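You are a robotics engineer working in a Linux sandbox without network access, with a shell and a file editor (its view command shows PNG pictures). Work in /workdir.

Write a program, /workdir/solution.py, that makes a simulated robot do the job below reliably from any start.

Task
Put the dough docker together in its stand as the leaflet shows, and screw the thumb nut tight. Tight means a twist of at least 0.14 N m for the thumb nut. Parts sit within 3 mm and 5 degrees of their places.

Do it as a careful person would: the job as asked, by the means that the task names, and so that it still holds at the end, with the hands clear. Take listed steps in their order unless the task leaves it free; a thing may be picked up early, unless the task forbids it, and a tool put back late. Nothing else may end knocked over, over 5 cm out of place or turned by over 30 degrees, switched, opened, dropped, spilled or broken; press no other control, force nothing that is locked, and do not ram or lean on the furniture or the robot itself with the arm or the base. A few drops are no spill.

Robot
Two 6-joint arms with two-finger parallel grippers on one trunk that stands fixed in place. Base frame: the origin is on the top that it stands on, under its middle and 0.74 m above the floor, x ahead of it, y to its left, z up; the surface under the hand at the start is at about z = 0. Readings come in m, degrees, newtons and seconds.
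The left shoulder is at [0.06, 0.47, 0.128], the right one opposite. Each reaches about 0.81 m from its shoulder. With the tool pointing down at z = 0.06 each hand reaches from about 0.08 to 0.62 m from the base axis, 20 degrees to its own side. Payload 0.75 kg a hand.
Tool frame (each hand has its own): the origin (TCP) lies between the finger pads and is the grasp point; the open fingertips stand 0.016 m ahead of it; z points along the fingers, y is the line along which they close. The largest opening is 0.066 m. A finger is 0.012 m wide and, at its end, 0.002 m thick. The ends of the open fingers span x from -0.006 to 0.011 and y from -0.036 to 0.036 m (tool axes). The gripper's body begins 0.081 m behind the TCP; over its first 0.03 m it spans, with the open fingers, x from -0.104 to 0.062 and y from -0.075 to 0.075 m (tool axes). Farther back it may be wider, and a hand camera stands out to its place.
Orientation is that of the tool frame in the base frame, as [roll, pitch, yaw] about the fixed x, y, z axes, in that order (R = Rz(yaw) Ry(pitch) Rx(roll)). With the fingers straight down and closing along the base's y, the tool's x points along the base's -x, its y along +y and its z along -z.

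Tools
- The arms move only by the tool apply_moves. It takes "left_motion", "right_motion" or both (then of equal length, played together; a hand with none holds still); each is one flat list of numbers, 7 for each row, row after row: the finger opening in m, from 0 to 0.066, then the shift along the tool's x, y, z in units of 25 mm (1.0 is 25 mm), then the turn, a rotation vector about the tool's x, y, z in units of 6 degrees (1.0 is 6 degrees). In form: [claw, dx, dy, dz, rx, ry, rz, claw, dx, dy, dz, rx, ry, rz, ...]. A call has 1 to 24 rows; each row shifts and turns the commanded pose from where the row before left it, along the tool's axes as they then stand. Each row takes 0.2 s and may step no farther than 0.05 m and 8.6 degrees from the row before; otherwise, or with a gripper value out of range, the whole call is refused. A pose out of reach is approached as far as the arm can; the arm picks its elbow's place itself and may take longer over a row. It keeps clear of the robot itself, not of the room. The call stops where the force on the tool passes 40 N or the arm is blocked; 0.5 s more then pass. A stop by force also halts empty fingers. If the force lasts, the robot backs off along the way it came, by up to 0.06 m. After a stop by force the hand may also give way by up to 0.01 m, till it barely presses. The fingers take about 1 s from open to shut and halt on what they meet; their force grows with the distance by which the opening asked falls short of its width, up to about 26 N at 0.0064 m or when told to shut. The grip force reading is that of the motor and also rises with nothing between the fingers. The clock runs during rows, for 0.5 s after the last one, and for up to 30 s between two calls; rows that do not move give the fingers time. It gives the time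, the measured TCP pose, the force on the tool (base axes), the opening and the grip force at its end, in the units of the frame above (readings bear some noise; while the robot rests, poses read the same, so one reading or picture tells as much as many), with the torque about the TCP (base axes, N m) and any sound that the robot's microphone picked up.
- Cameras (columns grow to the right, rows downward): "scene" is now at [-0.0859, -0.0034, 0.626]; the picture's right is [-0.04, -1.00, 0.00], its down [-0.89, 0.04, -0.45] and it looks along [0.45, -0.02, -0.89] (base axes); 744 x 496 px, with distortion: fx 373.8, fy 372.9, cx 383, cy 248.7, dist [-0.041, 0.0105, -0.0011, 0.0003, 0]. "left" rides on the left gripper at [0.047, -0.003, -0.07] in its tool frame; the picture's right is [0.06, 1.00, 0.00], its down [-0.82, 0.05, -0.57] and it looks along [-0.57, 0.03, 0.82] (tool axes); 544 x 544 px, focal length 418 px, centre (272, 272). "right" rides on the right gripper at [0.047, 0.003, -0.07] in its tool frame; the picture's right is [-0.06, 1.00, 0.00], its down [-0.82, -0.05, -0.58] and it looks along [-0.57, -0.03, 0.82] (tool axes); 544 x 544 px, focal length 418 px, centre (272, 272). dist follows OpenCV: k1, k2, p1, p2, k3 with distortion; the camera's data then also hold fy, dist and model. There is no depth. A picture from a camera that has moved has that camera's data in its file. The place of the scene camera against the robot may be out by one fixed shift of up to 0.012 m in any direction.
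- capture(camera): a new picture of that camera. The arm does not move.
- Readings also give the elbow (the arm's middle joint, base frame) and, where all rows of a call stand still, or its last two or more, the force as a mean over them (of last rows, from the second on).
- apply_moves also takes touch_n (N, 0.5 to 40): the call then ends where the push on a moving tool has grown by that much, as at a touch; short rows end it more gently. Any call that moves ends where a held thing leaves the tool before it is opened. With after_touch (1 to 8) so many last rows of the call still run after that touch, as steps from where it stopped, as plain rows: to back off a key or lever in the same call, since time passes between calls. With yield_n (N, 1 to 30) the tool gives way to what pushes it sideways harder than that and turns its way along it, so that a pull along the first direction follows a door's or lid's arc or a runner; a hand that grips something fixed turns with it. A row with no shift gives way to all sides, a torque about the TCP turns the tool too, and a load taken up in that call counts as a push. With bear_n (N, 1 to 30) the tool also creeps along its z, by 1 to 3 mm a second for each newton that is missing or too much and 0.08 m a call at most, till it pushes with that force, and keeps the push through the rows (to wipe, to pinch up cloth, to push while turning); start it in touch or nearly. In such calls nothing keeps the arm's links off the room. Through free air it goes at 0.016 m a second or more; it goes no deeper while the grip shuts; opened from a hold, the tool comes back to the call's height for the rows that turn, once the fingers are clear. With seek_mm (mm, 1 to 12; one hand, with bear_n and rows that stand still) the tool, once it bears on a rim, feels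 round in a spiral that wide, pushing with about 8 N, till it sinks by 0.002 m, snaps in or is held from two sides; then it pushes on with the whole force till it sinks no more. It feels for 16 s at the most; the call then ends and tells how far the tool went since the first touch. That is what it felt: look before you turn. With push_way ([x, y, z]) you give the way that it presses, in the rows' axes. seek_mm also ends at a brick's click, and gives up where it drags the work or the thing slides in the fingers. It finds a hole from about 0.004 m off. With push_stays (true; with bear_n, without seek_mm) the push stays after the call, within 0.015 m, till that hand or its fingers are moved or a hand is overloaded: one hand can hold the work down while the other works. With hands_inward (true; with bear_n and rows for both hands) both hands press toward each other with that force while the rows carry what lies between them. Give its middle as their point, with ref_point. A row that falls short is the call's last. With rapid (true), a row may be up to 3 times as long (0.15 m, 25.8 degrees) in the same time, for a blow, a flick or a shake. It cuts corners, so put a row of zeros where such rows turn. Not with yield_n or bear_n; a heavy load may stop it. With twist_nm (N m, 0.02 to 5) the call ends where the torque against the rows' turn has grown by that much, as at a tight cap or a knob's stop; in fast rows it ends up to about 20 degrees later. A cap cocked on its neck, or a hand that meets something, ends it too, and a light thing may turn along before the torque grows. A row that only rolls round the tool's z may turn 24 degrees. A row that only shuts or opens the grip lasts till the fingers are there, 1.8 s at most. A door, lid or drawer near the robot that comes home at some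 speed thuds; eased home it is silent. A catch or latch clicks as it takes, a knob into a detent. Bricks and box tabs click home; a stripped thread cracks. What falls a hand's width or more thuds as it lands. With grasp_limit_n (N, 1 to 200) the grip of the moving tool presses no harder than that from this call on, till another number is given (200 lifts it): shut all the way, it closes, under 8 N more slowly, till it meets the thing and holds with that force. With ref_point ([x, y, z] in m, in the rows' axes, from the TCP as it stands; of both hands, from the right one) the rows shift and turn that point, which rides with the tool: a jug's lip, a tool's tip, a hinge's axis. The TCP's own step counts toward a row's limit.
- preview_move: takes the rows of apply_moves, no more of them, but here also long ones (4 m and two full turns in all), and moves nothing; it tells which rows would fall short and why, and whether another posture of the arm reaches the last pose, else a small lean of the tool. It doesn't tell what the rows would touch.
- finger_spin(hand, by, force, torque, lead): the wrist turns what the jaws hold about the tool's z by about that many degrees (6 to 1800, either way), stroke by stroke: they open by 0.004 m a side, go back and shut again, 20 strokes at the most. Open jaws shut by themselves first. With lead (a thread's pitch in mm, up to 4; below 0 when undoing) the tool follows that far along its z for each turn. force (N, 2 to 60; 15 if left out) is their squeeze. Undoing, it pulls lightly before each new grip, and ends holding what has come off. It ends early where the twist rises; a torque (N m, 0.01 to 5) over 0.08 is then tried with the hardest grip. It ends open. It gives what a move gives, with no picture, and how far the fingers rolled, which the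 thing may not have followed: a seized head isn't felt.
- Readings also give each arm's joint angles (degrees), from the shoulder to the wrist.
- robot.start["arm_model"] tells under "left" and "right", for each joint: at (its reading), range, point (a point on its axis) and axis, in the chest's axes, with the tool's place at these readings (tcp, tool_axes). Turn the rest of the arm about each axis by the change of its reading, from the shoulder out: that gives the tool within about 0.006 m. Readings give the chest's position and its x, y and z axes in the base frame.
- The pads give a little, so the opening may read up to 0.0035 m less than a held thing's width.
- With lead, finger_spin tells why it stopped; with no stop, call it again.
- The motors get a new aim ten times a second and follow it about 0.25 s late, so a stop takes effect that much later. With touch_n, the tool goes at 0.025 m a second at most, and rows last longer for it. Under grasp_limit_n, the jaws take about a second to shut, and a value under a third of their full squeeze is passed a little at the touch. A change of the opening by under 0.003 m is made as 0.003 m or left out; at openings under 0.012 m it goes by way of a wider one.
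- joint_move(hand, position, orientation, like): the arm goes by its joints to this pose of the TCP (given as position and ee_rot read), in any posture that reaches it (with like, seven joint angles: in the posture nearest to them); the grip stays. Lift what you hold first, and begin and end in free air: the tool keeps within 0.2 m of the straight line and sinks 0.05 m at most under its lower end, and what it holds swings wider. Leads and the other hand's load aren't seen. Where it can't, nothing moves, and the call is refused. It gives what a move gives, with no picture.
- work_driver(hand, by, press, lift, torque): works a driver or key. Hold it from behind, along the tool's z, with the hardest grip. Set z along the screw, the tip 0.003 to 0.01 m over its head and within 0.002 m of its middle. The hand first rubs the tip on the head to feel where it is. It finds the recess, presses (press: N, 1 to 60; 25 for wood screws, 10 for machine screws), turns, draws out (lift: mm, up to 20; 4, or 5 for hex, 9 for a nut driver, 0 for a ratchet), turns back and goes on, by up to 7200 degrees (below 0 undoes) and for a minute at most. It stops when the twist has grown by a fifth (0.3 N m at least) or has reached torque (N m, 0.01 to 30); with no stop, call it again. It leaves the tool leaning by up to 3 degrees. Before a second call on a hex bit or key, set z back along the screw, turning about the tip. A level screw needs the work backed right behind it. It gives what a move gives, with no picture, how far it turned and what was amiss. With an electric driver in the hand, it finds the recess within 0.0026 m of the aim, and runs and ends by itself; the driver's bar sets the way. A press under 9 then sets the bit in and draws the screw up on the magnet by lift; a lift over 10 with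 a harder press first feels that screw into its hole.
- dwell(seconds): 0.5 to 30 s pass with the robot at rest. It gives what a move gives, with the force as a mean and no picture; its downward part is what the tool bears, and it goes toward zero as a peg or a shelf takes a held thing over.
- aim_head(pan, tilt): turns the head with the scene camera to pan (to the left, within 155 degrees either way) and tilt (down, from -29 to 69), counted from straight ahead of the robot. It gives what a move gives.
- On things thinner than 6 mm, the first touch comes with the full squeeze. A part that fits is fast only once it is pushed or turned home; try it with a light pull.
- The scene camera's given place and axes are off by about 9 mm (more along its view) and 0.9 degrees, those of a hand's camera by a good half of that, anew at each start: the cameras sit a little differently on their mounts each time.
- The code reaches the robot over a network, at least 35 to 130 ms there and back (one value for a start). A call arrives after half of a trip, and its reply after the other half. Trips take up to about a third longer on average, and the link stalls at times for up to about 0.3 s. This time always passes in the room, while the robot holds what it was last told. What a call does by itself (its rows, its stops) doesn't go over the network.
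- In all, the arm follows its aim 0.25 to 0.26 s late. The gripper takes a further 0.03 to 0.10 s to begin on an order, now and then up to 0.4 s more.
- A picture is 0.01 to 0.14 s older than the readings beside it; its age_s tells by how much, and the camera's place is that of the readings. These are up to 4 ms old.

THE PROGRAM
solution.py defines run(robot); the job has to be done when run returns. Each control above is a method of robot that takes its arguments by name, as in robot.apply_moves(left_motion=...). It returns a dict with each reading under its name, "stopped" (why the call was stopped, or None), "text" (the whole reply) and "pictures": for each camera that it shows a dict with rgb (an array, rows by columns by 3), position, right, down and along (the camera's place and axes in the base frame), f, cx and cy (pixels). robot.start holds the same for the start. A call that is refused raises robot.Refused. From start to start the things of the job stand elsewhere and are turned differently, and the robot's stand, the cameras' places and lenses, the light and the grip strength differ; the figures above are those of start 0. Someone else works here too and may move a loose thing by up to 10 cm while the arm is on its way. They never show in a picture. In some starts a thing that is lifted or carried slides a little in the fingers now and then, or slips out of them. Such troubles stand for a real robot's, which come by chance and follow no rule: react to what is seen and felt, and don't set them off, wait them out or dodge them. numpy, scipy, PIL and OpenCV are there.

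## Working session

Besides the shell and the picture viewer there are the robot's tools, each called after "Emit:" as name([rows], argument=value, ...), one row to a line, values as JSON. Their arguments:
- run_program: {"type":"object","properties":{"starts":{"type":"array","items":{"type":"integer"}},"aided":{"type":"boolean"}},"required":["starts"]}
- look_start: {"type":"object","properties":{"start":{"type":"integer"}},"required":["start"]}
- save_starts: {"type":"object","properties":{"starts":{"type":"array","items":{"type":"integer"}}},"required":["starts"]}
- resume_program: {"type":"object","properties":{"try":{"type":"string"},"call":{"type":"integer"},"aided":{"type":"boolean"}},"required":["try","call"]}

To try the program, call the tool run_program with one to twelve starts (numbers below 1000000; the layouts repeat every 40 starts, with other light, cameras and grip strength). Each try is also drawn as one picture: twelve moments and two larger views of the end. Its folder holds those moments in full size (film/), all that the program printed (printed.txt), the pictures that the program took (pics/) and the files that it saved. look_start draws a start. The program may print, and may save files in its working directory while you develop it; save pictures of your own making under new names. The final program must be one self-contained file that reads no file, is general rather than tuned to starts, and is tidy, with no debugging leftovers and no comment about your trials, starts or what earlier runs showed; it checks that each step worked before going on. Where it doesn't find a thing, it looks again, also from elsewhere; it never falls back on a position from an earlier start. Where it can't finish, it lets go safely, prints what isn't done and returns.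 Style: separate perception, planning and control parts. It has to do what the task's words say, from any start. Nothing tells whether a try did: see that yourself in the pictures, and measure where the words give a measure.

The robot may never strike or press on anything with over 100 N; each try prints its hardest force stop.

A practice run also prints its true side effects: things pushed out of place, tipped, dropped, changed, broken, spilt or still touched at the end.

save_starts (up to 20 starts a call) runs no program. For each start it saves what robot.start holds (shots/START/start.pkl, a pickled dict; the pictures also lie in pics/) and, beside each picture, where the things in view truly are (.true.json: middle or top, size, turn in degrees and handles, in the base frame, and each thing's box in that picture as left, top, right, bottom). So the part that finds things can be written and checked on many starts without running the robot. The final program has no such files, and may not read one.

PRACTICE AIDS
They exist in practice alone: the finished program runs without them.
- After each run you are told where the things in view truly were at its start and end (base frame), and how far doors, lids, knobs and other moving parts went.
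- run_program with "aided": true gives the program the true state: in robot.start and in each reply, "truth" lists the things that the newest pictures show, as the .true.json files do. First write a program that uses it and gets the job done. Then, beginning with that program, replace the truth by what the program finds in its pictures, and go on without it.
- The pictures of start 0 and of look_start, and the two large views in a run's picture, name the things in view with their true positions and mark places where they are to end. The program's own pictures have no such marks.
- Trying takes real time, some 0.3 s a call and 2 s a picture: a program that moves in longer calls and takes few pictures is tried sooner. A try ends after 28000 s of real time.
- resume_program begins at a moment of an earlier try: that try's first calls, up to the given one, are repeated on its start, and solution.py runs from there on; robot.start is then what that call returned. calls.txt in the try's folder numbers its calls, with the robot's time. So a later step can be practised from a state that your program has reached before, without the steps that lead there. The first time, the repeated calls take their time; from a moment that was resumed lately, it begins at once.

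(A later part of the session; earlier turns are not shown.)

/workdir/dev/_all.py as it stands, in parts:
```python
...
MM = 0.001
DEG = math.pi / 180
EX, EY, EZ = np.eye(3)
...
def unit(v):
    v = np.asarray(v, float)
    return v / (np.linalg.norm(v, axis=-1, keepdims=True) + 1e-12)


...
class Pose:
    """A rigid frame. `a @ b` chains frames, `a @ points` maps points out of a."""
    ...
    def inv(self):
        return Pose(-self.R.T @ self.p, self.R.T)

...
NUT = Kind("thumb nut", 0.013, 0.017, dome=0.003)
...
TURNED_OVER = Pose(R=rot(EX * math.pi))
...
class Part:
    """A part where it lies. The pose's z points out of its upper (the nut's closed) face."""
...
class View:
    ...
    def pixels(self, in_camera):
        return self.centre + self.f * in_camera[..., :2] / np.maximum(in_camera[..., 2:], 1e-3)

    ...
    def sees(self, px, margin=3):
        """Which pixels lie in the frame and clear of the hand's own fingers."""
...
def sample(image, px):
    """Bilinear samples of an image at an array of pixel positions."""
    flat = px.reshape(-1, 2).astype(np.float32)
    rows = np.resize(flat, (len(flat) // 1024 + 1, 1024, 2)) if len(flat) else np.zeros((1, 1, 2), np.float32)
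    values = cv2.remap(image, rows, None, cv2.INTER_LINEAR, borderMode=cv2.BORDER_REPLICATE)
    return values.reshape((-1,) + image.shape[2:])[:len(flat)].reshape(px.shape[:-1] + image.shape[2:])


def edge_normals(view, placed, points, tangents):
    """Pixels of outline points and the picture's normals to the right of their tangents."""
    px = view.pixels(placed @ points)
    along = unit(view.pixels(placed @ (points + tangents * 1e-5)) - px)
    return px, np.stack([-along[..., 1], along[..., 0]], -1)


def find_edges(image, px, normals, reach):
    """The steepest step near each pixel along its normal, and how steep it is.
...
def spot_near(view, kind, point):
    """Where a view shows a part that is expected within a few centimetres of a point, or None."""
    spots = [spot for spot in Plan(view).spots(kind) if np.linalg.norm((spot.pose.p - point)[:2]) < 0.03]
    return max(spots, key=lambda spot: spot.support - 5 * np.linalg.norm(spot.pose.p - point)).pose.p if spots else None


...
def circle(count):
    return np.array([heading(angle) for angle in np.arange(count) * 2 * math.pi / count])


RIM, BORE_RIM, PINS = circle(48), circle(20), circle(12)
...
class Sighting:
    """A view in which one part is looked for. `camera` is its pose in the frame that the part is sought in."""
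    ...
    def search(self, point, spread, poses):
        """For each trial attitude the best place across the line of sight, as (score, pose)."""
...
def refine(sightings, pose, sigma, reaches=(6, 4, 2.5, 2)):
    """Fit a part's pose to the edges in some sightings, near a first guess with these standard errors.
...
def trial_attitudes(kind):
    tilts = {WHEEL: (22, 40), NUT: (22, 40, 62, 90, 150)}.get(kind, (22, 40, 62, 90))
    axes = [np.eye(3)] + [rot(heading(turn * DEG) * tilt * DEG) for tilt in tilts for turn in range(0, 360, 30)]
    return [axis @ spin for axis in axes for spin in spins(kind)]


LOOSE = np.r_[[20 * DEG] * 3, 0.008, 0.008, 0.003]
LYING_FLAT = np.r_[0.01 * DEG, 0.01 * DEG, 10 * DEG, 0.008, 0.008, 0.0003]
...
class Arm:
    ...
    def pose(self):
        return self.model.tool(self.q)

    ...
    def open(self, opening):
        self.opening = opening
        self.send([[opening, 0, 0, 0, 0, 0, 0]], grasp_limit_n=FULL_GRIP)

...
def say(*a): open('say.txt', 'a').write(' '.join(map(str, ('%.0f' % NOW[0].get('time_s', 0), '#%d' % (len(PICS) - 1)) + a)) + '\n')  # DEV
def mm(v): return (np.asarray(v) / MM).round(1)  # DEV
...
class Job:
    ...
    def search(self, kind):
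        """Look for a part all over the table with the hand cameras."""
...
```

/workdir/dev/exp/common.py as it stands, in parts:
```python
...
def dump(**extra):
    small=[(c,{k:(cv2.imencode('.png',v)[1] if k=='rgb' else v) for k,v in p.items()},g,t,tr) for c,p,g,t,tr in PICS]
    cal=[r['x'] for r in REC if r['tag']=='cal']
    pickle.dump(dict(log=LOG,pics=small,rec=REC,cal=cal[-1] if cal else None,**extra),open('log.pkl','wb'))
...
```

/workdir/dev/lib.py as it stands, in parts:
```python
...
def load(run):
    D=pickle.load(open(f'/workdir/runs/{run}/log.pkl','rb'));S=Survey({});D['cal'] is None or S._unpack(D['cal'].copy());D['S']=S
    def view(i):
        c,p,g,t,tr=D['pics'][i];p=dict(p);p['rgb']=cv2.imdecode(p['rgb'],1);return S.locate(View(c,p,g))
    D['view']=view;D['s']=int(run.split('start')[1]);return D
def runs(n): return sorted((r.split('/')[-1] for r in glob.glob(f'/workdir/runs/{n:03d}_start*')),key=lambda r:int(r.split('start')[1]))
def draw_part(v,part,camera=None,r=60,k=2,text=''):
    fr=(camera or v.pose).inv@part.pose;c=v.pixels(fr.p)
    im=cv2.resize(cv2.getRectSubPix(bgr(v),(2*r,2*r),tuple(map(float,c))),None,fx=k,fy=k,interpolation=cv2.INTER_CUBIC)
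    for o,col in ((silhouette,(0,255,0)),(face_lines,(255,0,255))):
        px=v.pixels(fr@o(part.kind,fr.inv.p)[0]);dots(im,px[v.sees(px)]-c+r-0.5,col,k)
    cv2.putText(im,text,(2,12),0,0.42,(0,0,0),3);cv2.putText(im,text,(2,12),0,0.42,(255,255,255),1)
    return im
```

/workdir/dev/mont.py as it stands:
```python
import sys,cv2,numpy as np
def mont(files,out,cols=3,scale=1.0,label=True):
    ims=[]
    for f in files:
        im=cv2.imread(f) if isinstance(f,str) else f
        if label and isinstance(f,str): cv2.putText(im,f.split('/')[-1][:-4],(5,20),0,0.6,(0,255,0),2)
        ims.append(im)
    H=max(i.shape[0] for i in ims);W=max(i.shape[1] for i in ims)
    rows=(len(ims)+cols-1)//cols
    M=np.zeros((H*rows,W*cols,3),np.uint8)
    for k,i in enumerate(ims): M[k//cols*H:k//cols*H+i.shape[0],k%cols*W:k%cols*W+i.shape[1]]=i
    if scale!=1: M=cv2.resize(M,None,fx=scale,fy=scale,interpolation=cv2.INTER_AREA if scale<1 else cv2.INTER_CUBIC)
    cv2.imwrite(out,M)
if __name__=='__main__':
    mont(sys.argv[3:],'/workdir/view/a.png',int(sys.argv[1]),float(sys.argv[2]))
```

View /workdir/view/a.png

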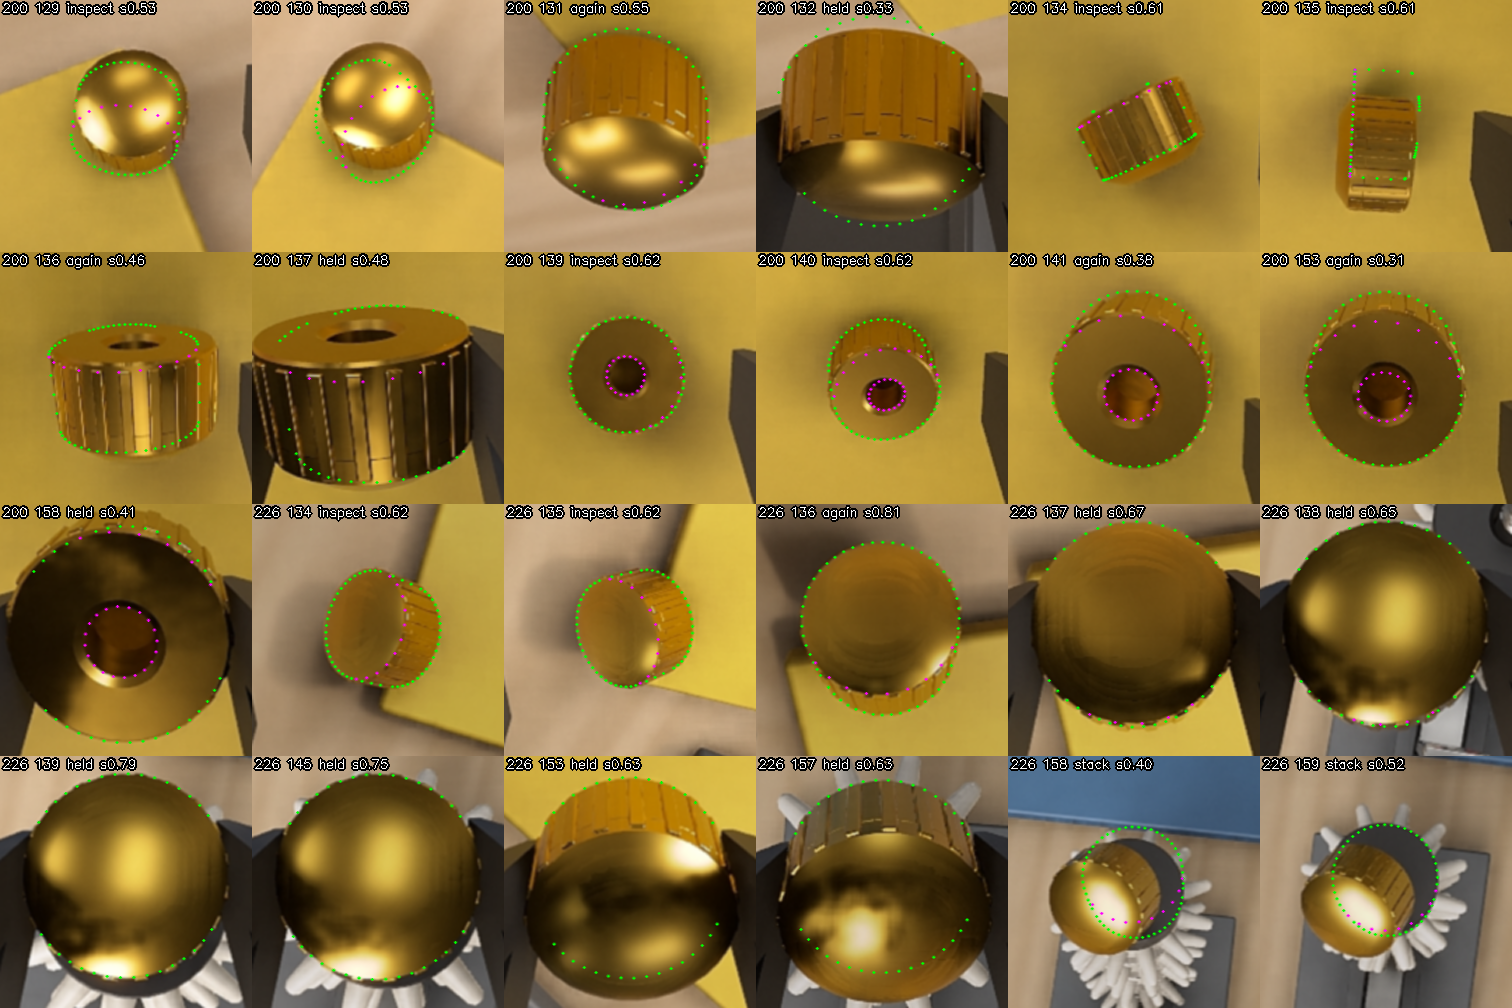

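```bash
cd /workdir/dev; cat src/40_views.py | sed -n 45,99p; cat > nutset.py <<'E'
from lib import *
def nutset():
    out=[]
    for n in (18,19,21,22,23,24,25,26):
      for run in runs(n):
        D=load(run)
        for r in D['rec']:
            if r['tag'] in('inspect','again','held') and r['kind']==NUT.name:
                ids=(r['pic']-1,r['pic']) if r['tag']=='inspect' else (r['pic'],)
                tr=[t for i in (r['pic'],r['pic']-1) for t in D['pics'][i][4] or [] if 'nut' in t['name']]
                out.append(dict(run=run,r=r,V=[D['view'](i) for i in ids],true=tr[0] if tr else None,S=D['S']))
    return out
if __name__=='__main__':
    N=nutset();pickle.dump(N,open('nutset.pkl','wb'))
    for k,d in enumerate(N):
        r=d['r'];p=Part(NUT,Pose(*r['pose']))
        if r['tag']=='inspect': print(k,d['run'][2:],r['pic'],'s%.2f t%.0f'%(r['support'],p.tilt/DEG),d['true'] and (d['true']['tilt'],mm(p.pose.p-d['true']['centre']).round(),mm(r['spot']-d['true']['centre']).round()[:2]))
E
python3 nutset.py | cut -c1-110 | sed 's/array//g; s/  */ /g'
```

```text
        for side in (-1, 1) if self.mount else ():
            corners = self.pixels(self.mount.inv @ finger_corners(side, self.gap))
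            behind = True
            for a, b in zip(corners, corners[1:]):
                along = unit(b - a)
                behind = behind & (side * ((px - a) @ (along[1], -along[0])) > -margin)
            clear = clear & ~behind
        return clear


def finger_corners(side, gap):
    return (FINGER_OUTLINE + (0, gap / 2, 0)) * (1, side, 1)


def sample(image, px):
    """Bilinear samples of an image at an array of pixel positions."""
    flat = px.reshape(-1, 2).astype(np.float32)
    rows = np.resize(flat, (len(flat) // 1024 + 1, 1024, 2)) if len(flat) else np.zeros((1, 1, 2), np.float32)
    values = cv2.remap(image, rows, None, cv2.INTER_LINEAR, borderMode=cv2.BORDER_REPLICATE)
    return values.reshape((-1,) + image.shape[2:])[:len(flat)].reshape(px.shape[:-1] + image.shape[2:])


def edge_normals(view, placed, points, tangents):
    """Pixels of outline points and the picture's normals to the right of their tangents."""
    px = view.pixels(placed @ points)
    along = unit(view.pixels(placed @ (points + tangents * 1e-5)) - px)
    return px, np.stack([-along[..., 1], along[..., 0]], -1)


def find_edges(image, px, normals, reach):
    """The steepest step near each pixel along its normal, and how steep it is.

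    In a one-channel image only falling steps count, in a colour image any.
    """
    steps = np.arange(-reach - 1, reach + 1.01, 0.5)
    profile = sample(image, px[:, None] + normals[:, None] * steps[:, None])
    fall = profile[:, :-2] - profile[:, 2:]
    fall = np.linalg.norm(fall, axis=2) if fall.ndim == 3 else fall
    steps = steps[1:-1]
    best = 1 + np.argmax((fall * (1 - 0.5 * (steps / (reach + 1)) ** 2))[:, 1:-1], axis=1)
    before, peak, after = (fall[np.arange(len(px)), best + k] for k in (-1, 0, 1))
    shift = np.clip(0.5 * (before - after) / np.minimum(before - 2 * peak + after, -1e-6), -1, 1)
    return px + normals * (steps[best] + 0.5 * shift)[:, None], peak


def polyline(corners, spacing):
    """Points and tangents along straight edges, keeping off their ends."""
    points, tangents = [], []
    for a, b in corners:
        count = max(4, int(np.linalg.norm(b - a) / spacing))
        points.append(a + (np.arange(1, count + 1) / (count + 1))[:, None] * (b - a))
        tangents.append(np.tile(unit(b - a), (count, 1)))
    return np.vstack(points), np.vstack(tangents)


0 8_start1 116 s0.68 t0 (0, ([-2., 1., -0.]), ([-8., 8.]))
5 8_start2 130 s0.71 t0 (0, ([ 3., -0., -0.]), ([-10., 6.]))
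10 8_start3 129 s0.86 t23 (23, ([ 4., 1., -1.]), ([3., 6.]))
13 8_start3 134 s0.79 t0 (0, ([ 5., 1., -0.]), ([0., 9.]))
18 8_start9 116 s0.73 t0 (0, ([ 6., -1., -0.]), ([2., 4.]))
23 9_start50 135 s0.72 t0 (0, ([ 2., -2., -0.]), ([-2., 5.]))
28 9_start65 229 s0.84 t0 (0, ([ 3., -1., -0.]), ([16., -4.]))
33 1_start80 31 s0.53 t0 (0, ([-2., -1., -0.]), ([-2., 4.]))
36 1_start87 31 s0.62 t27 (30, ([ 2., 0., -2.]), ([-2., -0.]))
39 1_start91 21 s0.83 t29 (29, ([ 2., -1., -2.]), ([2., 4.]))
42 1_start93 31 s0.57 t25 (90, ([-6., -2., 2.]), ([-10., -2.]))
44 1_start93 35 s0.60 t89 (88, ([-5., -1., 0.]), ([-10., -2.]))
47 1_start104 21 s0.52 t27 (27, ([-3., 3., -1.]), ([-9., 12.]))
50 1_start106 36 s0.32 t89 (0, ([ -6., -52., 6.]), ([-10., -52.]))
51 1_start106 39 s0.64 t0 (0, ([ 6., 1., -0.]), ([6., 6.]))
54 1_start115 21 s0.69 t89 (90, ([ 7., 2., -2.]), ([ 4., -0.]))
57 2_start83 21 s0.86 t23 (23, ([ 3., 0., -1.]), ([2., 6.]))
60 2_start99 21 s0.86 t0 (0, ([-2., 3., -0.]), ([10., -0.]))
63 2_start131 21 s0.84 t29 (29, ([ 3., -2., -0.]), ([4., 4.]))
66 2_start146 36 s0.78 t31 (31, ([ 4., 0., -1.]), ([0., 1.]))
69 3_start200 130 s0.53 t66 (0, ([ 1., -5., -2.]), ([-8., 4.]))
72 3_start200 135 s0.61 t89 (90, ([-0., -6., -9.]), ([-2., -1.]))
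75 3_start200 140 s0.62 t171 (180, ([-1., -2., -0.]), ([-2., -1.]))
77 3_start200 144 s0.46 t43 (180, ([-1., -5., -5.]), ([-2., -1.]))
79 3_start200 148 s0.73 t172 (180, ([-0., -3., 1.]), ([-2., -1.]))
81 3_start200 152 s0.59 t170 (180, ([-0., -3., -0.]), ([-2., -1.]))
83 3_start200 156 s0.71 t174 (180, ([-1., -2., -0.]), ([-2., -1.]))
86 3_start200 161 s0.61 t170 (180, ([-0., -3., 0.]), ([-2., -2.]))
88 3_start200 165 s0.70 t174 (180, ([-0., -3., 0.]), ([-2., -2.]))
90 3_start200 169 s0.60 t172 (180, ([-0., -3., -0.]), ([-2., -2.]))
92 3_start200 173 s0.46 t40 (180, ([ 0., -5., -4.]), ([-2., -2.]))
94 3_start200 177 s0.57 t169 (180, ([-0., -3., -0.]), ([-2., -2.]))
96 3_start207 122 s0.66 t30 (30, ([ 2., 0., -2.]), ([-6., -2.]))
101 3_start210 128 s0.69 t0 (0, ([ 4., -3., -0.]), ([3., 6.]))
106 3_start211 126 s0.81 t29 (29, ([ 3., -1., -0.]), ([6., 6.]))
109 3_start211 131 s0.74 t0 (0, ([ 5., -1., -0.]), ([5., 8.]))
114 3_start213 121 s0.56 t86 (90, ([-4., -2., -0.]), ([-10., -1.]))
119 3_start224 116 s0.58 t26 (27, ([-4., 2., -1.]), ([-4., 14.]))
124 3_start225 134 s0.79 t0 (0, ([ 3., 0., -0.]), ([16., -3.]))
127 3_start225 142 s0.72 t30 (27, ([ 3., -0., 0.]), ([-4., 2.]))
132 3_start226 135 s0.62 t41 (41, ([5., 1., 1.]), ([2., 4.]))
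143 3_start226 151 s0.59 t37 (0, ([ 4., -0., -3.]), ([4., 6.]))
150 3_start226 164 s0.28 t84 (49, ([-162., -221., -146.]), ([-168., -230.]))
151 3_start226 176 s0.30 t63 (49, ([ 62., -181., -146.]), ([ 74., -182.]))
152 3_start226 181 s0.46 t63 (49, ([-131., 6., -144.]), ([-140., 13.]))
153 3_start226 183 s0.40 t0 (49, ([-134., 5., -150.]), ([-140., 13.]))
154 3_start226 188 s0.45 t60 (49, ([-131., 5., -145.]), ([-138., 12.]))
155 3_start226 190 s0.44 t89 (49, ([-133., 7., -145.]), ([-138., 12.]))
156 3_start226 195 s0.46 t58 (49, ([-132., 8., -145.]), ([-140., 13.]))
157 3_start226 197 s0.42 t89 (49, ([-130., 2., -145.]), ([-140., 13.]))
158 3_start226 202 s0.48 t93 (49, ([-127., 10., -144.]), ([-137., 13.]))
159 3_start226 204 s0.47 t92 (49, ([-131., 3., -146.]), ([-137., 13.]))
160 3_start226 209 s0.45 t86 (49, ([-130., 5., -147.]), ([-138., 13.]))
161 3_start226 211 s0.45 t88 (49, ([-130., 2., -145.]), ([-138., 13.]))
162 3_start226 223 s0.26 t70 (49, ([ -74., -207., -142.]), ([ -80., -212.]))
163 3_start226 235 s0.34 t37 (49, ([ 36., -184., -147.]), ([ 36., -190.]))
164 3_start226 249 s0.49 t64 (49, ([-129., 1., -145.]), ([-137., 12.]))
165 3_start226 251 s0.45 t66 (49, ([-128., 2., -146.]), ([-137., 12.]))
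166 3_start229 125 s0.72 t0 (0, ([ 2., 1., -0.]), ([16., -6.]))
171 3_start230 131 s0.77 t0 (0, ([ 3., -1., -1.]), ([-2., 9.]))
```

```bash
cd /workdir/dev; cat > t33.py <<'E'
from lib import *
import re
for run in runs(23)+runs(18):
    D=load(run);txt=open(f'/workdir/runs/{run}/say.txt').read()
    if '===== 11' not in txt: continue
    txt=txt[txt.index('===== 11'):]
    ax=[t['centre'] for t in D['pics'][-1][4] or [] if 'stand' in t['name']]
    for m in re.finditer(r'#(\d+)\s+held p(\[.*?\]) lean (\S+) roll (\S+).*\n.*on (\[.*?\])',txt):
        i=int(m[1]);tr=[(t['centre'],t['tilt']) for t in D['pics'][i+1][4] or [] if 'nut' in t['name']];tr0=[(t['centre'],t['tilt']) for t in D['pics'][i][4] or [] if 'nut' in t['name']]
        print(run[4:],i,re.sub(r'\s+',' ',m[2]),m[3],m[4],'on',re.sub(r'\s+',' ',m[5]),tr0,tr)
E
python3 t33.py; grep -h "lay down\|on \[" ../runs/023_start226/say.txt | tail -8
```

```text
start207 126 [ 3.3 0.1 11.4] 28.7 -0.6 on [-0.1 0.2 -3. ] [([0.167, 0.06, 0.161], 0)] [([0.166, 0.06, 0.161], 0)]
start210 132 [ 3. 0.1 13.5] 25.1 -1.1 on [-0.6 0.3 -3.6] [([0.166, 0.06, 0.161], 0)] [([0.167, 0.06, 0.161], 0)]
start211 135 [ 5.2 0. 11.6] 25.0 0.2 on [ 1.7 0.5 -0.6] [([0.168, 0.061, 0.161], 0)] [([0.167, 0.06, 0.161], 0)]
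start213 125 [ 2.8 -0.1 14. ] 30.9 1.2 on [-1.6 0.6 -1.9] [([0.167, 0.058, 0.164], 2)] [([0.167, 0.06, 0.161], 0)]
start224 120 [ 4.5 -0.1 13.1] 34.8 2.5 on [ 0.7 1.2 -1.9] [([0.218, 0.011, 0.161], 1)] [([0.217, 0.01, 0.161], 0)]
start225 146 [ 4.6 -0. 11.7] 30.6 0.5 on [ 0.7 0.6 -2.9] [([0.168, 0.06, 0.161], 0)] [([0.167, 0.06, 0.161], 0)]
start226 139 [ 3. -0. 11.7] 36.9 -0.6 on [0.2 0.1 2.6] [([0.168, 0.062, 0.161], 1)] [([0.147, 0.032, 0.176], 0)]
start226 141 [ 3.2 0.1 11.2] 36.0 -1.6 on [0.8 0.2 3.1] [([0.168, 0.062, 0.161], 1)] [([0.146, 0.032, 0.177], 2)]
start226 143 [ 3.2 0. 11.1] 35.7 -1.9 on [1.5 0.5 3.2] [([0.169, 0.062, 0.161], 1)] [([0.147, 0.031, 0.177], 2)]
start226 145 [ 2.9 -0. 11.4] 34.8 -1.1 on [ 0.2 -0.2 2.6] [([0.168, 0.061, 0.161], 1)] [([0.207, -0.163, 0.017], 0)]
start226 155 [ 3.2 -0.2 14. ] 31.6 0.1 on [-0.2 1.3 2.4] [([0.168, 0.06, 0.166], 35)] [([0.142, 0.035, 0.183], 37)]
start226 157 [ 2.2 -0.3 16.8] 34.4 0.3 on [ 0.8 0.9 -3.9] [([0.169, 0.059, 0.163], 38)] [([0.163, 0.051, 0.158], 49)]
start229 129 [ 3.1 -0.1 12. ] 25.9 0.2 on [-0.5 0.8 -3.8] [([0.166, 0.06, 0.161], 0)] [([0.167, 0.06, 0.161], 0)]
start230 135 [ 4.3 0.1 12.8] 25.1 0.7 on [-0.5 0.9 -2.3] [([0.166, 0.061, 0.161], 0)] [([0.167, 0.06, 0.161], 0)]
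start1 120 [ 4.3 0.1 12.5] 25.8 -0.4 on [ 0.2 0.3 -4.7] [([0.167, 0.06, 0.161], 0)] [([0.167, 0.06, 0.161], 0)]
start2 134 [ 5. 0.2 12.2] 25.7 0.6 on [-1.6 1. -3.5] [([0.165, 0.06, 0.161], 1)] [([0.167, 0.06, 0.161], 0)]
start3 138 [ 3.9 0.3 12.3] 24.8 0.4 on [ 0.8 0.8 -1.1] [([0.217, 0.06, 0.161], 0)] [([0.217, 0.06, 0.161], 0)]
start9 120 [ 3.8 -0.1 12. ] 23.4 0.6 on [ 1.5 0.6 -1.8] [([0.219, 0.06, 0.161], 1)] [([0.217, 0.06, 0.161], 0)]
810 #131   on [ -0.7  -0.5 -15.4]
863 #139   on [0.2 0.1 2.6]
872 #141   on [0.8 0.2 3.1]
881 #143   on [1.5 0.5 3.2]
891 #145   on [ 0.2 -0.2  2.6]
896 #145 lay down [ 211.8 -161.4   17.5] tilt 0
968 #155   on [-0.2  1.3  2.4]
979 #157   on [ 0.8  0.9 -3.9]
```

```bash
cd /workdir/dev; cat > t34.py <<'E'
from lib import *
N=pickle.load(open('nutset.pkl','rb'))
def score(s,pose,reach,orient):
    frame=s.camera.inv@pose;tot=0;cnt=0
    img=s.view.image
    if not hasattr(s,'gx'):
        b=cv2.GaussianBlur(img,(0,0),0.8);s.gx=cv2.Sobel(b,-1,1,0)/8;s.gy=cv2.Sobel(b,-1,0,1)/8
    for outline in (silhouette,face_lines):
        points,tangents=outline(NUT,frame.inv.p);px,n=edge_normals(s.view,frame,points,tangents);k=s.view.sees(px);px,n=px[k],n[k]
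        e,st=find_edges(img,px,n,reach);r=np.sum((e-px)*n,1)
        w=np.exp(-r**2/2.0)*(st>s.faint)
        if orient:
            gx,gy=sample(s.gx,e),sample(s.gy,e);gn=gx*n[:,:1]+gy*n[:,1:];al=np.sum(gn**2,1)/(np.sum(gx**2+gy**2,1)+1e-3)
            w=w*al**orient
        tot+=w.sum();cnt+=len(px)
    return tot/(cnt+3)
def hm(x): return 1/np.mean(1/(np.array(x)+1e-3))
R=[]
for k,d in enumerate(N):
    if d['r']['tag']!='inspect' or d['true'] is None or k in (77,81,83,86,88,90,94) or k>152: continue
    V=d['V'];point=d['r']['spot'];pts=[p for p in (spot_near(v,NUT,point) for v in V) if p is not None];point=pts[0] if pts else point
    Ss=[Sighting(v,NUT) for v in V]
    for s in Ss: s.contradicts=lambda p:False
    fits=[refine(Ss,pose,LOOSE) for s in Ss for _,pose in s.search(point,0.014,trial_attitudes(NUT))[:25]]
    for h in (0.0085,0.0165):
      for s in Ss:
        for flip in (Pose(),TURNED_OVER):
            eye=s.camera.p;g=s.search(eye+(point-eye)*(h-eye[2])/(point[2]-eye[2]),0.014,[flip.R])[0][1]
            fits.append(refine(Ss,Pose(np.r_[g.p[:2],h],g.R),LYING_FLAT))
    T=d['true'];rows=[]
    for f in fits:
        dt=abs(f.tilt/DEG-T['tilt']);dp=f.pose.p-T['centre']
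        rows.append((dt,np.linalg.norm(dp[:2])/MM,dp[2]/MM,f.support,*[hm([score(s,f.pose,re,o) for s in Ss]) for re,o in ((5,0),(2,3),(4,3),(3,8))]))
    rows=np.array(rows);R.append((k,fits,rows))
    right=(rows[:,0]<11)&(rows[:,1]<9)&(abs(rows[:,2])<3.5);wrong=(rows[:,0]>18)&(rows[:,0]<150)|(rows[:,1]>12)
    print(k,T['tilt'],' '.join('%.2f/%.2f'%(rows[right,c].max(initial=0),rows[wrong,c].max(initial=0)) for c in range(3,8)))
pickle.dump(R,open('t34.pkl','wb'))
E
python3 t34.py
```

```text
0 0 0.66/0.55 0.61/0.44 0.55/0.40 0.53/0.36 0.47/0.31
5 0 0.68/0.53 0.62/0.45 0.57/0.44 0.56/0.39 0.49/0.35
10 23 0.83/0.69 0.75/0.53 0.70/0.52 0.69/0.48 0.62/0.43
13 0 0.76/0.57 0.62/0.41 0.56/0.36 0.54/0.32 0.47/0.28
18 0 0.68/0.57 0.61/0.43 0.54/0.41 0.53/0.36 0.45/0.29
23 0 0.74/0.56 0.69/0.45 0.60/0.41 0.59/0.37 0.50/0.32
28 0 0.61/0.61 0.39/0.45 0.41/0.43 0.33/0.36 0.29/0.28
33 0 0.52/0.54 0.43/0.47 0.38/0.43 0.36/0.40 0.30/0.35
36 30 0.66/0.55 0.43/0.43 0.41/0.35 0.38/0.33 0.34/0.27
39 29 0.82/0.66 0.67/0.56 0.64/0.52 0.61/0.50 0.56/0.46
42 90 0.54/0.55 0.37/0.40 0.38/0.40 0.30/0.33 0.26/0.29
44 88 0.58/0.46 0.43/0.32 0.41/0.33 0.36/0.26 0.32/0.22
47 27 0.66/0.62 0.60/0.50 0.50/0.47 0.48/0.44 0.42/0.39
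50 0 0.00/0.34 0.00/0.31 0.00/0.30 0.00/0.28 0.00/0.25
51 0 0.76/0.50 0.59/0.40 0.54/0.39 0.53/0.35 0.46/0.29
54 90 0.70/0.51 0.59/0.39 0.49/0.37 0.47/0.30 0.39/0.26
57 23 0.84/0.68 0.69/0.54 0.65/0.48 0.63/0.46 0.58/0.42
60 0 0.84/0.61 0.72/0.53 0.66/0.54 0.64/0.50 0.59/0.45
63 29 0.78/0.68 0.49/0.47 0.47/0.42 0.44/0.40 0.41/0.33
66 31 0.76/0.65 0.59/0.48 0.56/0.44 0.55/0.43 0.50/0.38
69 0 0.65/0.53 0.53/0.45 0.50/0.44 0.48/0.39 0.43/0.35
72 90 0.56/0.45 0.44/0.38 0.41/0.34 0.36/0.31 0.31/0.26
75 180 0.73/0.45 0.67/0.41 0.62/0.36 0.60/0.33 0.52/0.27
79 180 0.76/0.46 0.73/0.39 0.69/0.40 0.66/0.32 0.59/0.30
92 180 0.69/0.46 0.60/0.40 0.59/0.37 0.54/0.33 0.50/0.28
96 30 0.65/0.51 0.61/0.40 0.56/0.34 0.55/0.30 0.50/0.26
101 0 0.71/0.61 0.67/0.50 0.59/0.45 0.57/0.42 0.50/0.35
106 29 0.81/0.65 0.49/0.44 0.48/0.40 0.45/0.38 0.41/0.34
109 0 0.74/0.58 0.63/0.45 0.55/0.40 0.54/0.38 0.47/0.32
114 90 0.56/0.53 0.45/0.37 0.38/0.37 0.35/0.30 0.30/0.26
119 27 0.61/0.60 0.57/0.49 0.50/0.43 0.48/0.40 0.41/0.34
124 0 0.78/0.60 0.61/0.50 0.57/0.49 0.55/0.44 0.50/0.39
127 27 0.71/0.61 0.52/0.41 0.47/0.36 0.46/0.35 0.39/0.30
132 41 0.63/0.55 0.59/0.51 0.57/0.47 0.54/0.45 0.49/0.42
143 0 0.53/0.57 0.48/0.43 0.46/0.42 0.44/0.36 0.40/0.32
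150 49 0.00/0.33 0.00/0.25 0.00/0.22 0.00/0.18 0.00/0.15
151 49 0.00/0.30 0.00/0.26 0.00/0.18 0.00/0.16 0.00/0.12
152 49 0.00/0.46 0.00/0.40 0.00/0.34 0.00/0.28 0.00/0.24
```

```bash
cd /workdir/dev; cat > t35.py <<'E'
from lib import *
N=pickle.load(open('nutset.pkl','rb'));R=pickle.load(open('t34.pkl','rb'))
RIM2=circle(96)
def prep(v):
    L=np.log(v.image[...,0]+v.image[...,1]+30);L=cv2.GaussianBlur(L,(0,0),0.7);L=L-cv2.GaussianBlur(L,(0,0),2)
    gx,gy=cv2.Sobel(L,-1,1,0),cv2.Sobel(L,-1,0,1);J=cv2.GaussianBlur(np.dstack([gx*gx-gy*gy,2*gx*gy,gx*gx+gy*gy]),(0,0),1.5)
    v.J=J[...,:2]/(J[...,2:]+2*np.median(J[...,2]))
def ribs(v,pose,cam=None):
    fr=(cam or v.pose).inv@pose;eye=fr.inv.p
    pts=(RIM2[:,None]*NUT.hub+np.linspace(-0.007,0.004,6)[:,None]*EZ).reshape(-1,3);nrm=unit(pts*(1,1,0))
    w=np.maximum(0,np.sum(nrm*unit(eye-pts),1)-0.12);px,n=edge_normals(v,fr,pts,np.tile(EZ,(len(pts),1)));w=w*v.sees(px)
    c=np.sum(sample(v.J,px)*np.c_[n[:,0]**2-n[:,1]**2,2*n[:,0]*n[:,1]],1)
    return np.sum(w*c),w.sum()
if __name__=='__main__':
  for k,fits,rows in R:
    d=N[k];T=d['true']
    for v in d['V']: prep(v)
    X=np.array([np.sum([ribs(v,f.pose) for v in d['V']],0) for f in fits]);c=X[:,0]/(X[:,1]+10)
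    right=(rows[:,0]<11)&(rows[:,1]<9)&(abs(rows[:,2])<3.5);wrong=(rows[:,0]>18)&(rows[:,0]<150)|(rows[:,1]>12)
    o=lambda m,s:np.flatnonzero(m)[s[m].argmax()] if m.any() else 0
    a,b=o(right,rows[:,3]),o(wrong,rows[:,3]);s=rows[:,3]+0.5*c;s2=rows[:,6]+0.4*c
    print(k,T['tilt'],'R s%.2f c%.2f w%.0f  W s%.2f c%.2f w%.0f t%.0f | %.2f %.2f'%(rows[a,3],c[a],X[a,1],rows[b,3],c[b],X[b,1],fits[b].tilt/DEG,s[o(right,s)]-s[o(wrong,s)],s2[o(right,s2)]-s2[o(wrong,s2)]))
E
python3 t35.py
```

```text
0 0 R s0.66 c-0.02 w45  W s0.55 c-0.12 w116 t24 | 0.11 0.15
5 0 R s0.68 c0.03 w49  W s0.53 c-0.16 w82 t38 | 0.23 0.26
10 23 R s0.83 c0.10 w133  W s0.69 c0.09 w132 t157 | 0.14 0.26
13 0 R s0.76 c0.05 w39  W s0.57 c-0.15 w99 t44 | 0.30 0.20
18 0 R s0.68 c0.07 w48  W s0.57 c0.04 w183 t65 | 0.13 0.17
23 0 R s0.74 c0.09 w46  W s0.56 c-0.02 w96 t18 | 0.24 0.29
28 0 R s0.61 c-0.00 w56  W s0.61 c-0.13 w17 t19 | 0.06 0.02
33 0 R s0.52 c-0.06 w51  W s0.54 c-0.07 w144 t19 | -0.02 -0.04
36 30 R s0.66 c0.29 w146  W s0.55 c0.11 w39 t5 | 0.20 0.08
39 29 R s0.82 c0.28 w184  W s0.66 c0.29 w184 t151 | 0.16 0.11
42 90 R s0.54 c0.69 w246  W s0.55 c-0.14 w118 t25 | 0.15 0.07
44 88 R s0.58 c0.71 w254  W s0.46 c-0.12 w23 t20 | 0.23 0.21
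47 27 R s0.66 c0.20 w138  W s0.62 c0.20 w139 t153 | 0.04 0.04
50 0 R s0.25 c-0.09 w277  W s0.34 c-0.07 w274 t90 | -0.13 -0.16
51 0 R s0.76 c-0.06 w58  W s0.50 c-0.05 w114 t22 | 0.23 0.17
54 90 R s0.70 c0.58 w252  W s0.51 c-0.33 w253 t65 | 0.31 0.26
57 23 R s0.84 c0.06 w135  W s0.68 c0.05 w134 t157 | 0.16 0.17
60 0 R s0.84 c0.05 w77  W s0.61 c-0.03 w134 t67 | 0.27 0.23
63 29 R s0.78 c0.24 w187  W s0.68 c0.24 w188 t151 | 0.10 0.09
66 31 R s0.76 c0.34 w149  W s0.65 c0.35 w146 t150 | 0.11 0.12
69 0 R s0.65 c-0.03 w49  W s0.53 c-0.04 w126 t59 | 0.13 0.10
72 90 R s0.56 c0.64 w277  W s0.45 c-0.26 w183 t38 | 0.20 0.17
75 180 R s0.73 c0.25 w45  W s0.45 c-0.12 w64 t36 | 0.42 0.36
79 180 R s0.76 c0.18 w49  W s0.46 c-0.12 w118 t43 | 0.44 0.46
92 180 R s0.69 c0.18 w43  W s0.46 c-0.17 w153 t41 | 0.38 0.32
96 30 R s0.65 c0.24 w149  W s0.51 c0.26 w137 t153 | 0.13 0.28
101 0 R s0.71 c0.01 w46  W s0.61 c-0.22 w75 t39 | 0.20 0.26
106 29 R s0.81 c0.22 w191  W s0.65 c0.22 w190 t152 | 0.16 0.07
109 0 R s0.74 c-0.02 w45  W s0.58 c-0.27 w74 t39 | 0.23 0.17
114 90 R s0.56 c0.58 w259  W s0.53 c0.33 w205 t65 | 0.16 0.19
119 27 R s0.61 c0.19 w139  W s0.60 c0.19 w135 t154 | 0.00 0.08
124 0 R s0.78 c0.05 w55  W s0.60 c-0.16 w18 t18 | 0.22 0.16
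127 27 R s0.71 c0.02 w61  W s0.61 c0.05 w52 t151 | 0.09 0.11
132 41 R s0.63 c0.23 w150  W s0.55 c0.23 w138 t141 | 0.07 0.08
143 0 R s0.53 c0.10 w44  W s0.57 c-0.24 w59 t34 | 0.07 0.17
150 49 R s0.33 c-0.05 w274  W s0.33 c-0.05 w274 t85 | -0.04 -0.10
151 49 R s0.30 c-0.16 w260  W s0.30 c-0.16 w260 t84 | -0.08 -0.10
152 49 R s0.36 c-0.03 w282  W s0.46 c-0.04 w285 t66 | -0.11 -0.12
```

```bash
cd /workdir/dev; cat > t36.py <<'E'
from lib import *
N=pickle.load(open('nutset.pkl','rb'));R=pickle.load(open('t34.pkl','rb'));ims=[]
for k,fits,rows in R:
    if k not in (28,33,143,42,114,72): continue
    right=(rows[:,0]<11)&(rows[:,1]<9)&(abs(rows[:,2])<3.5);a=np.flatnonzero(right)[rows[right,3].argmax()]
    for v in N[k]['V']: ims.append(draw_part(v,fits[a],r=60,k=3,text='%d t%.0f z%.1f s%.2f'%(k,fits[a].tilt/DEG,fits[a].pose.p[2]/MM,fits[a].support)))
mont(ims,'/workdir/view/a.png',4,1)
E
python3 t36.py
```

```text
(no output)
```

View /workdir/view/a.png

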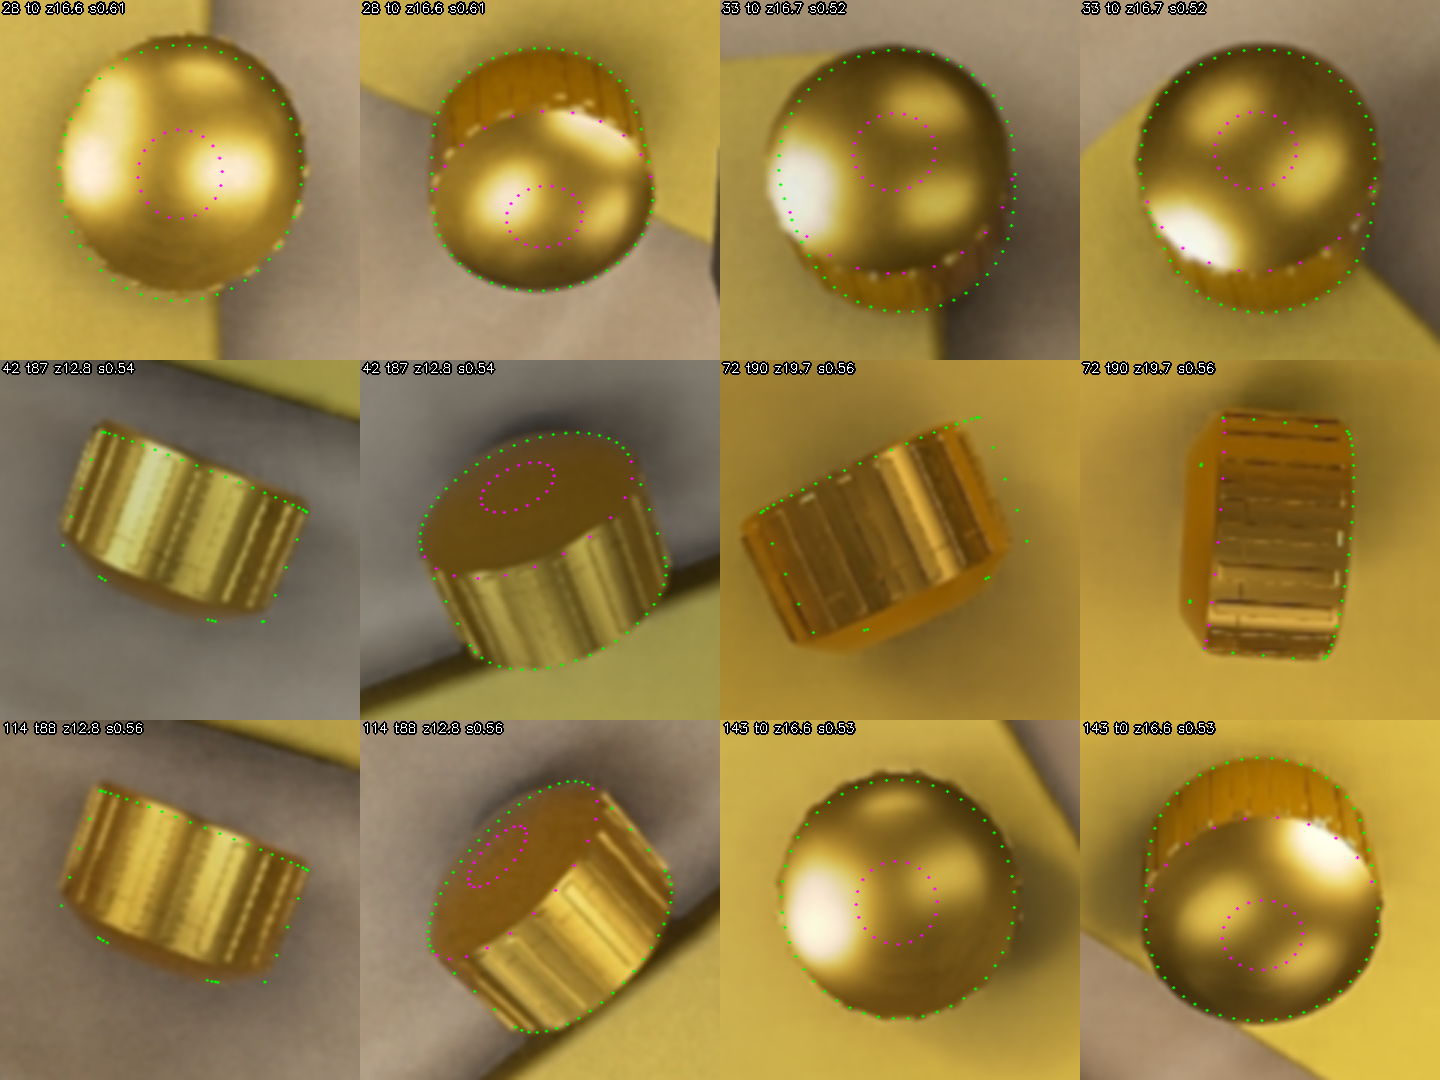

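```bash
cd /workdir/dev; cat > t37.py <<'E'
from lib import *
N=pickle.load(open('nutset.pkl','rb'));R=pickle.load(open('t34.pkl','rb'))
def hole(v,frame):
    facing=unit(frame.inv.p)[2];face=EZ*math.copysign(NUT.height/2,facing)
    radii=np.arange(0.003,0.0101,0.0005)
    prof=np.log(sample(v.image,v.pixels(frame@(face+BORE_RIM[:,None]*radii[:,None]).reshape(-1,3)))+15).reshape(len(BORE_RIM),-1,3)
    st=np.linalg.norm(np.diff(prof,axis=1),axis=2);b=np.linalg.norm(np.diff(prof,2,axis=1),axis=2)
    return facing,np.median(st[:,:6].max(1)),np.median(st[:,8:].max(1)),np.median(b[:,:6].max(1)),np.median(b[:,7:].max(1))
A=[]
for k,fits,rows in R:
    right=(rows[:,0]<11)&(rows[:,1]<9)&(abs(rows[:,2])<3.5)
    if not right.any(): continue
    a=np.flatnonzero(right)[rows[right,3].argmax()]
    for v in N[k]['V']:
        p=refine([Sighting(v,NUT)],fits[a].pose,np.r_[[1*DEG]*3,[0.002]*3],(10,6,4,2.5,2));A.append((k,*hole(v,v.pose.inv@p.pose)))
for k,d in enumerate(N):
    r=d['r']
    if r['tag']=='held' or r['tag']=='again':
        v=d['V'][0];A.append((k+1000,*hole(v,(v.mount if r['tag']=='held' else v.pose).inv@Pose(*r['pose']))))
A=np.array(A);np.set_printoptions(precision=2)
print(A[A[:,1]<-0.3]);B=A[A[:,1]>0.3];print(len(B),np.percentile(B[:,2:],[50,90,100],axis=0));r=B[:,4]/(B[:,5]+0.02);print(B[np.argsort(-r)[:5]])
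E
python3 t37.py
```

```text
[[  54.     -0.51    0.4     0.06    0.22    0.06]
 [  75.     -0.99    0.76    0.03    0.86    0.03]
 [  75.     -0.86    1.02    0.02    0.91    0.02]
 [  79.     -1.      0.81    0.03    0.94    0.04]
 [  79.     -0.85    1.19    0.02    1.08    0.02]
 [  92.     -0.99    0.64    0.03    0.72    0.03]
 [  92.     -0.86    1.      0.01    1.02    0.02]
 [1041.     -0.32    0.43    0.02    0.26    0.02]
 [1076.     -0.93    0.79    0.03    0.86    0.04]
 [1080.     -0.92    0.87    0.03    0.89    0.04]
 [1082.     -0.91    0.65    0.04    0.85    0.04]
 [1084.     -0.99    1.06    0.06    1.16    0.05]
 [1085.     -0.97    0.92    0.06    1.19    0.09]
 [1087.     -0.91    0.64    0.04    0.81    0.05]
 [1089.     -0.93    0.89    0.03    0.91    0.04]
 [1091.     -0.91    0.77    0.04    0.88    0.05]
 [1095.     -0.82    0.55    0.03    0.7     0.04]]
155 [[0.12 0.19 0.06 0.12]
 [0.21 0.25 0.14 0.21]
 [0.68 0.44 1.04 0.35]]
[[1093.      0.97    0.68    0.44    1.04    0.35]
 [1078.      0.92    0.17    0.08    0.22    0.08]
 [1043.      1.      0.28    0.19    0.43    0.19]
 [1074.      0.41    0.37    0.06    0.19    0.09]
 [1006.      1.      0.2     0.12    0.15    0.1 ]]
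```

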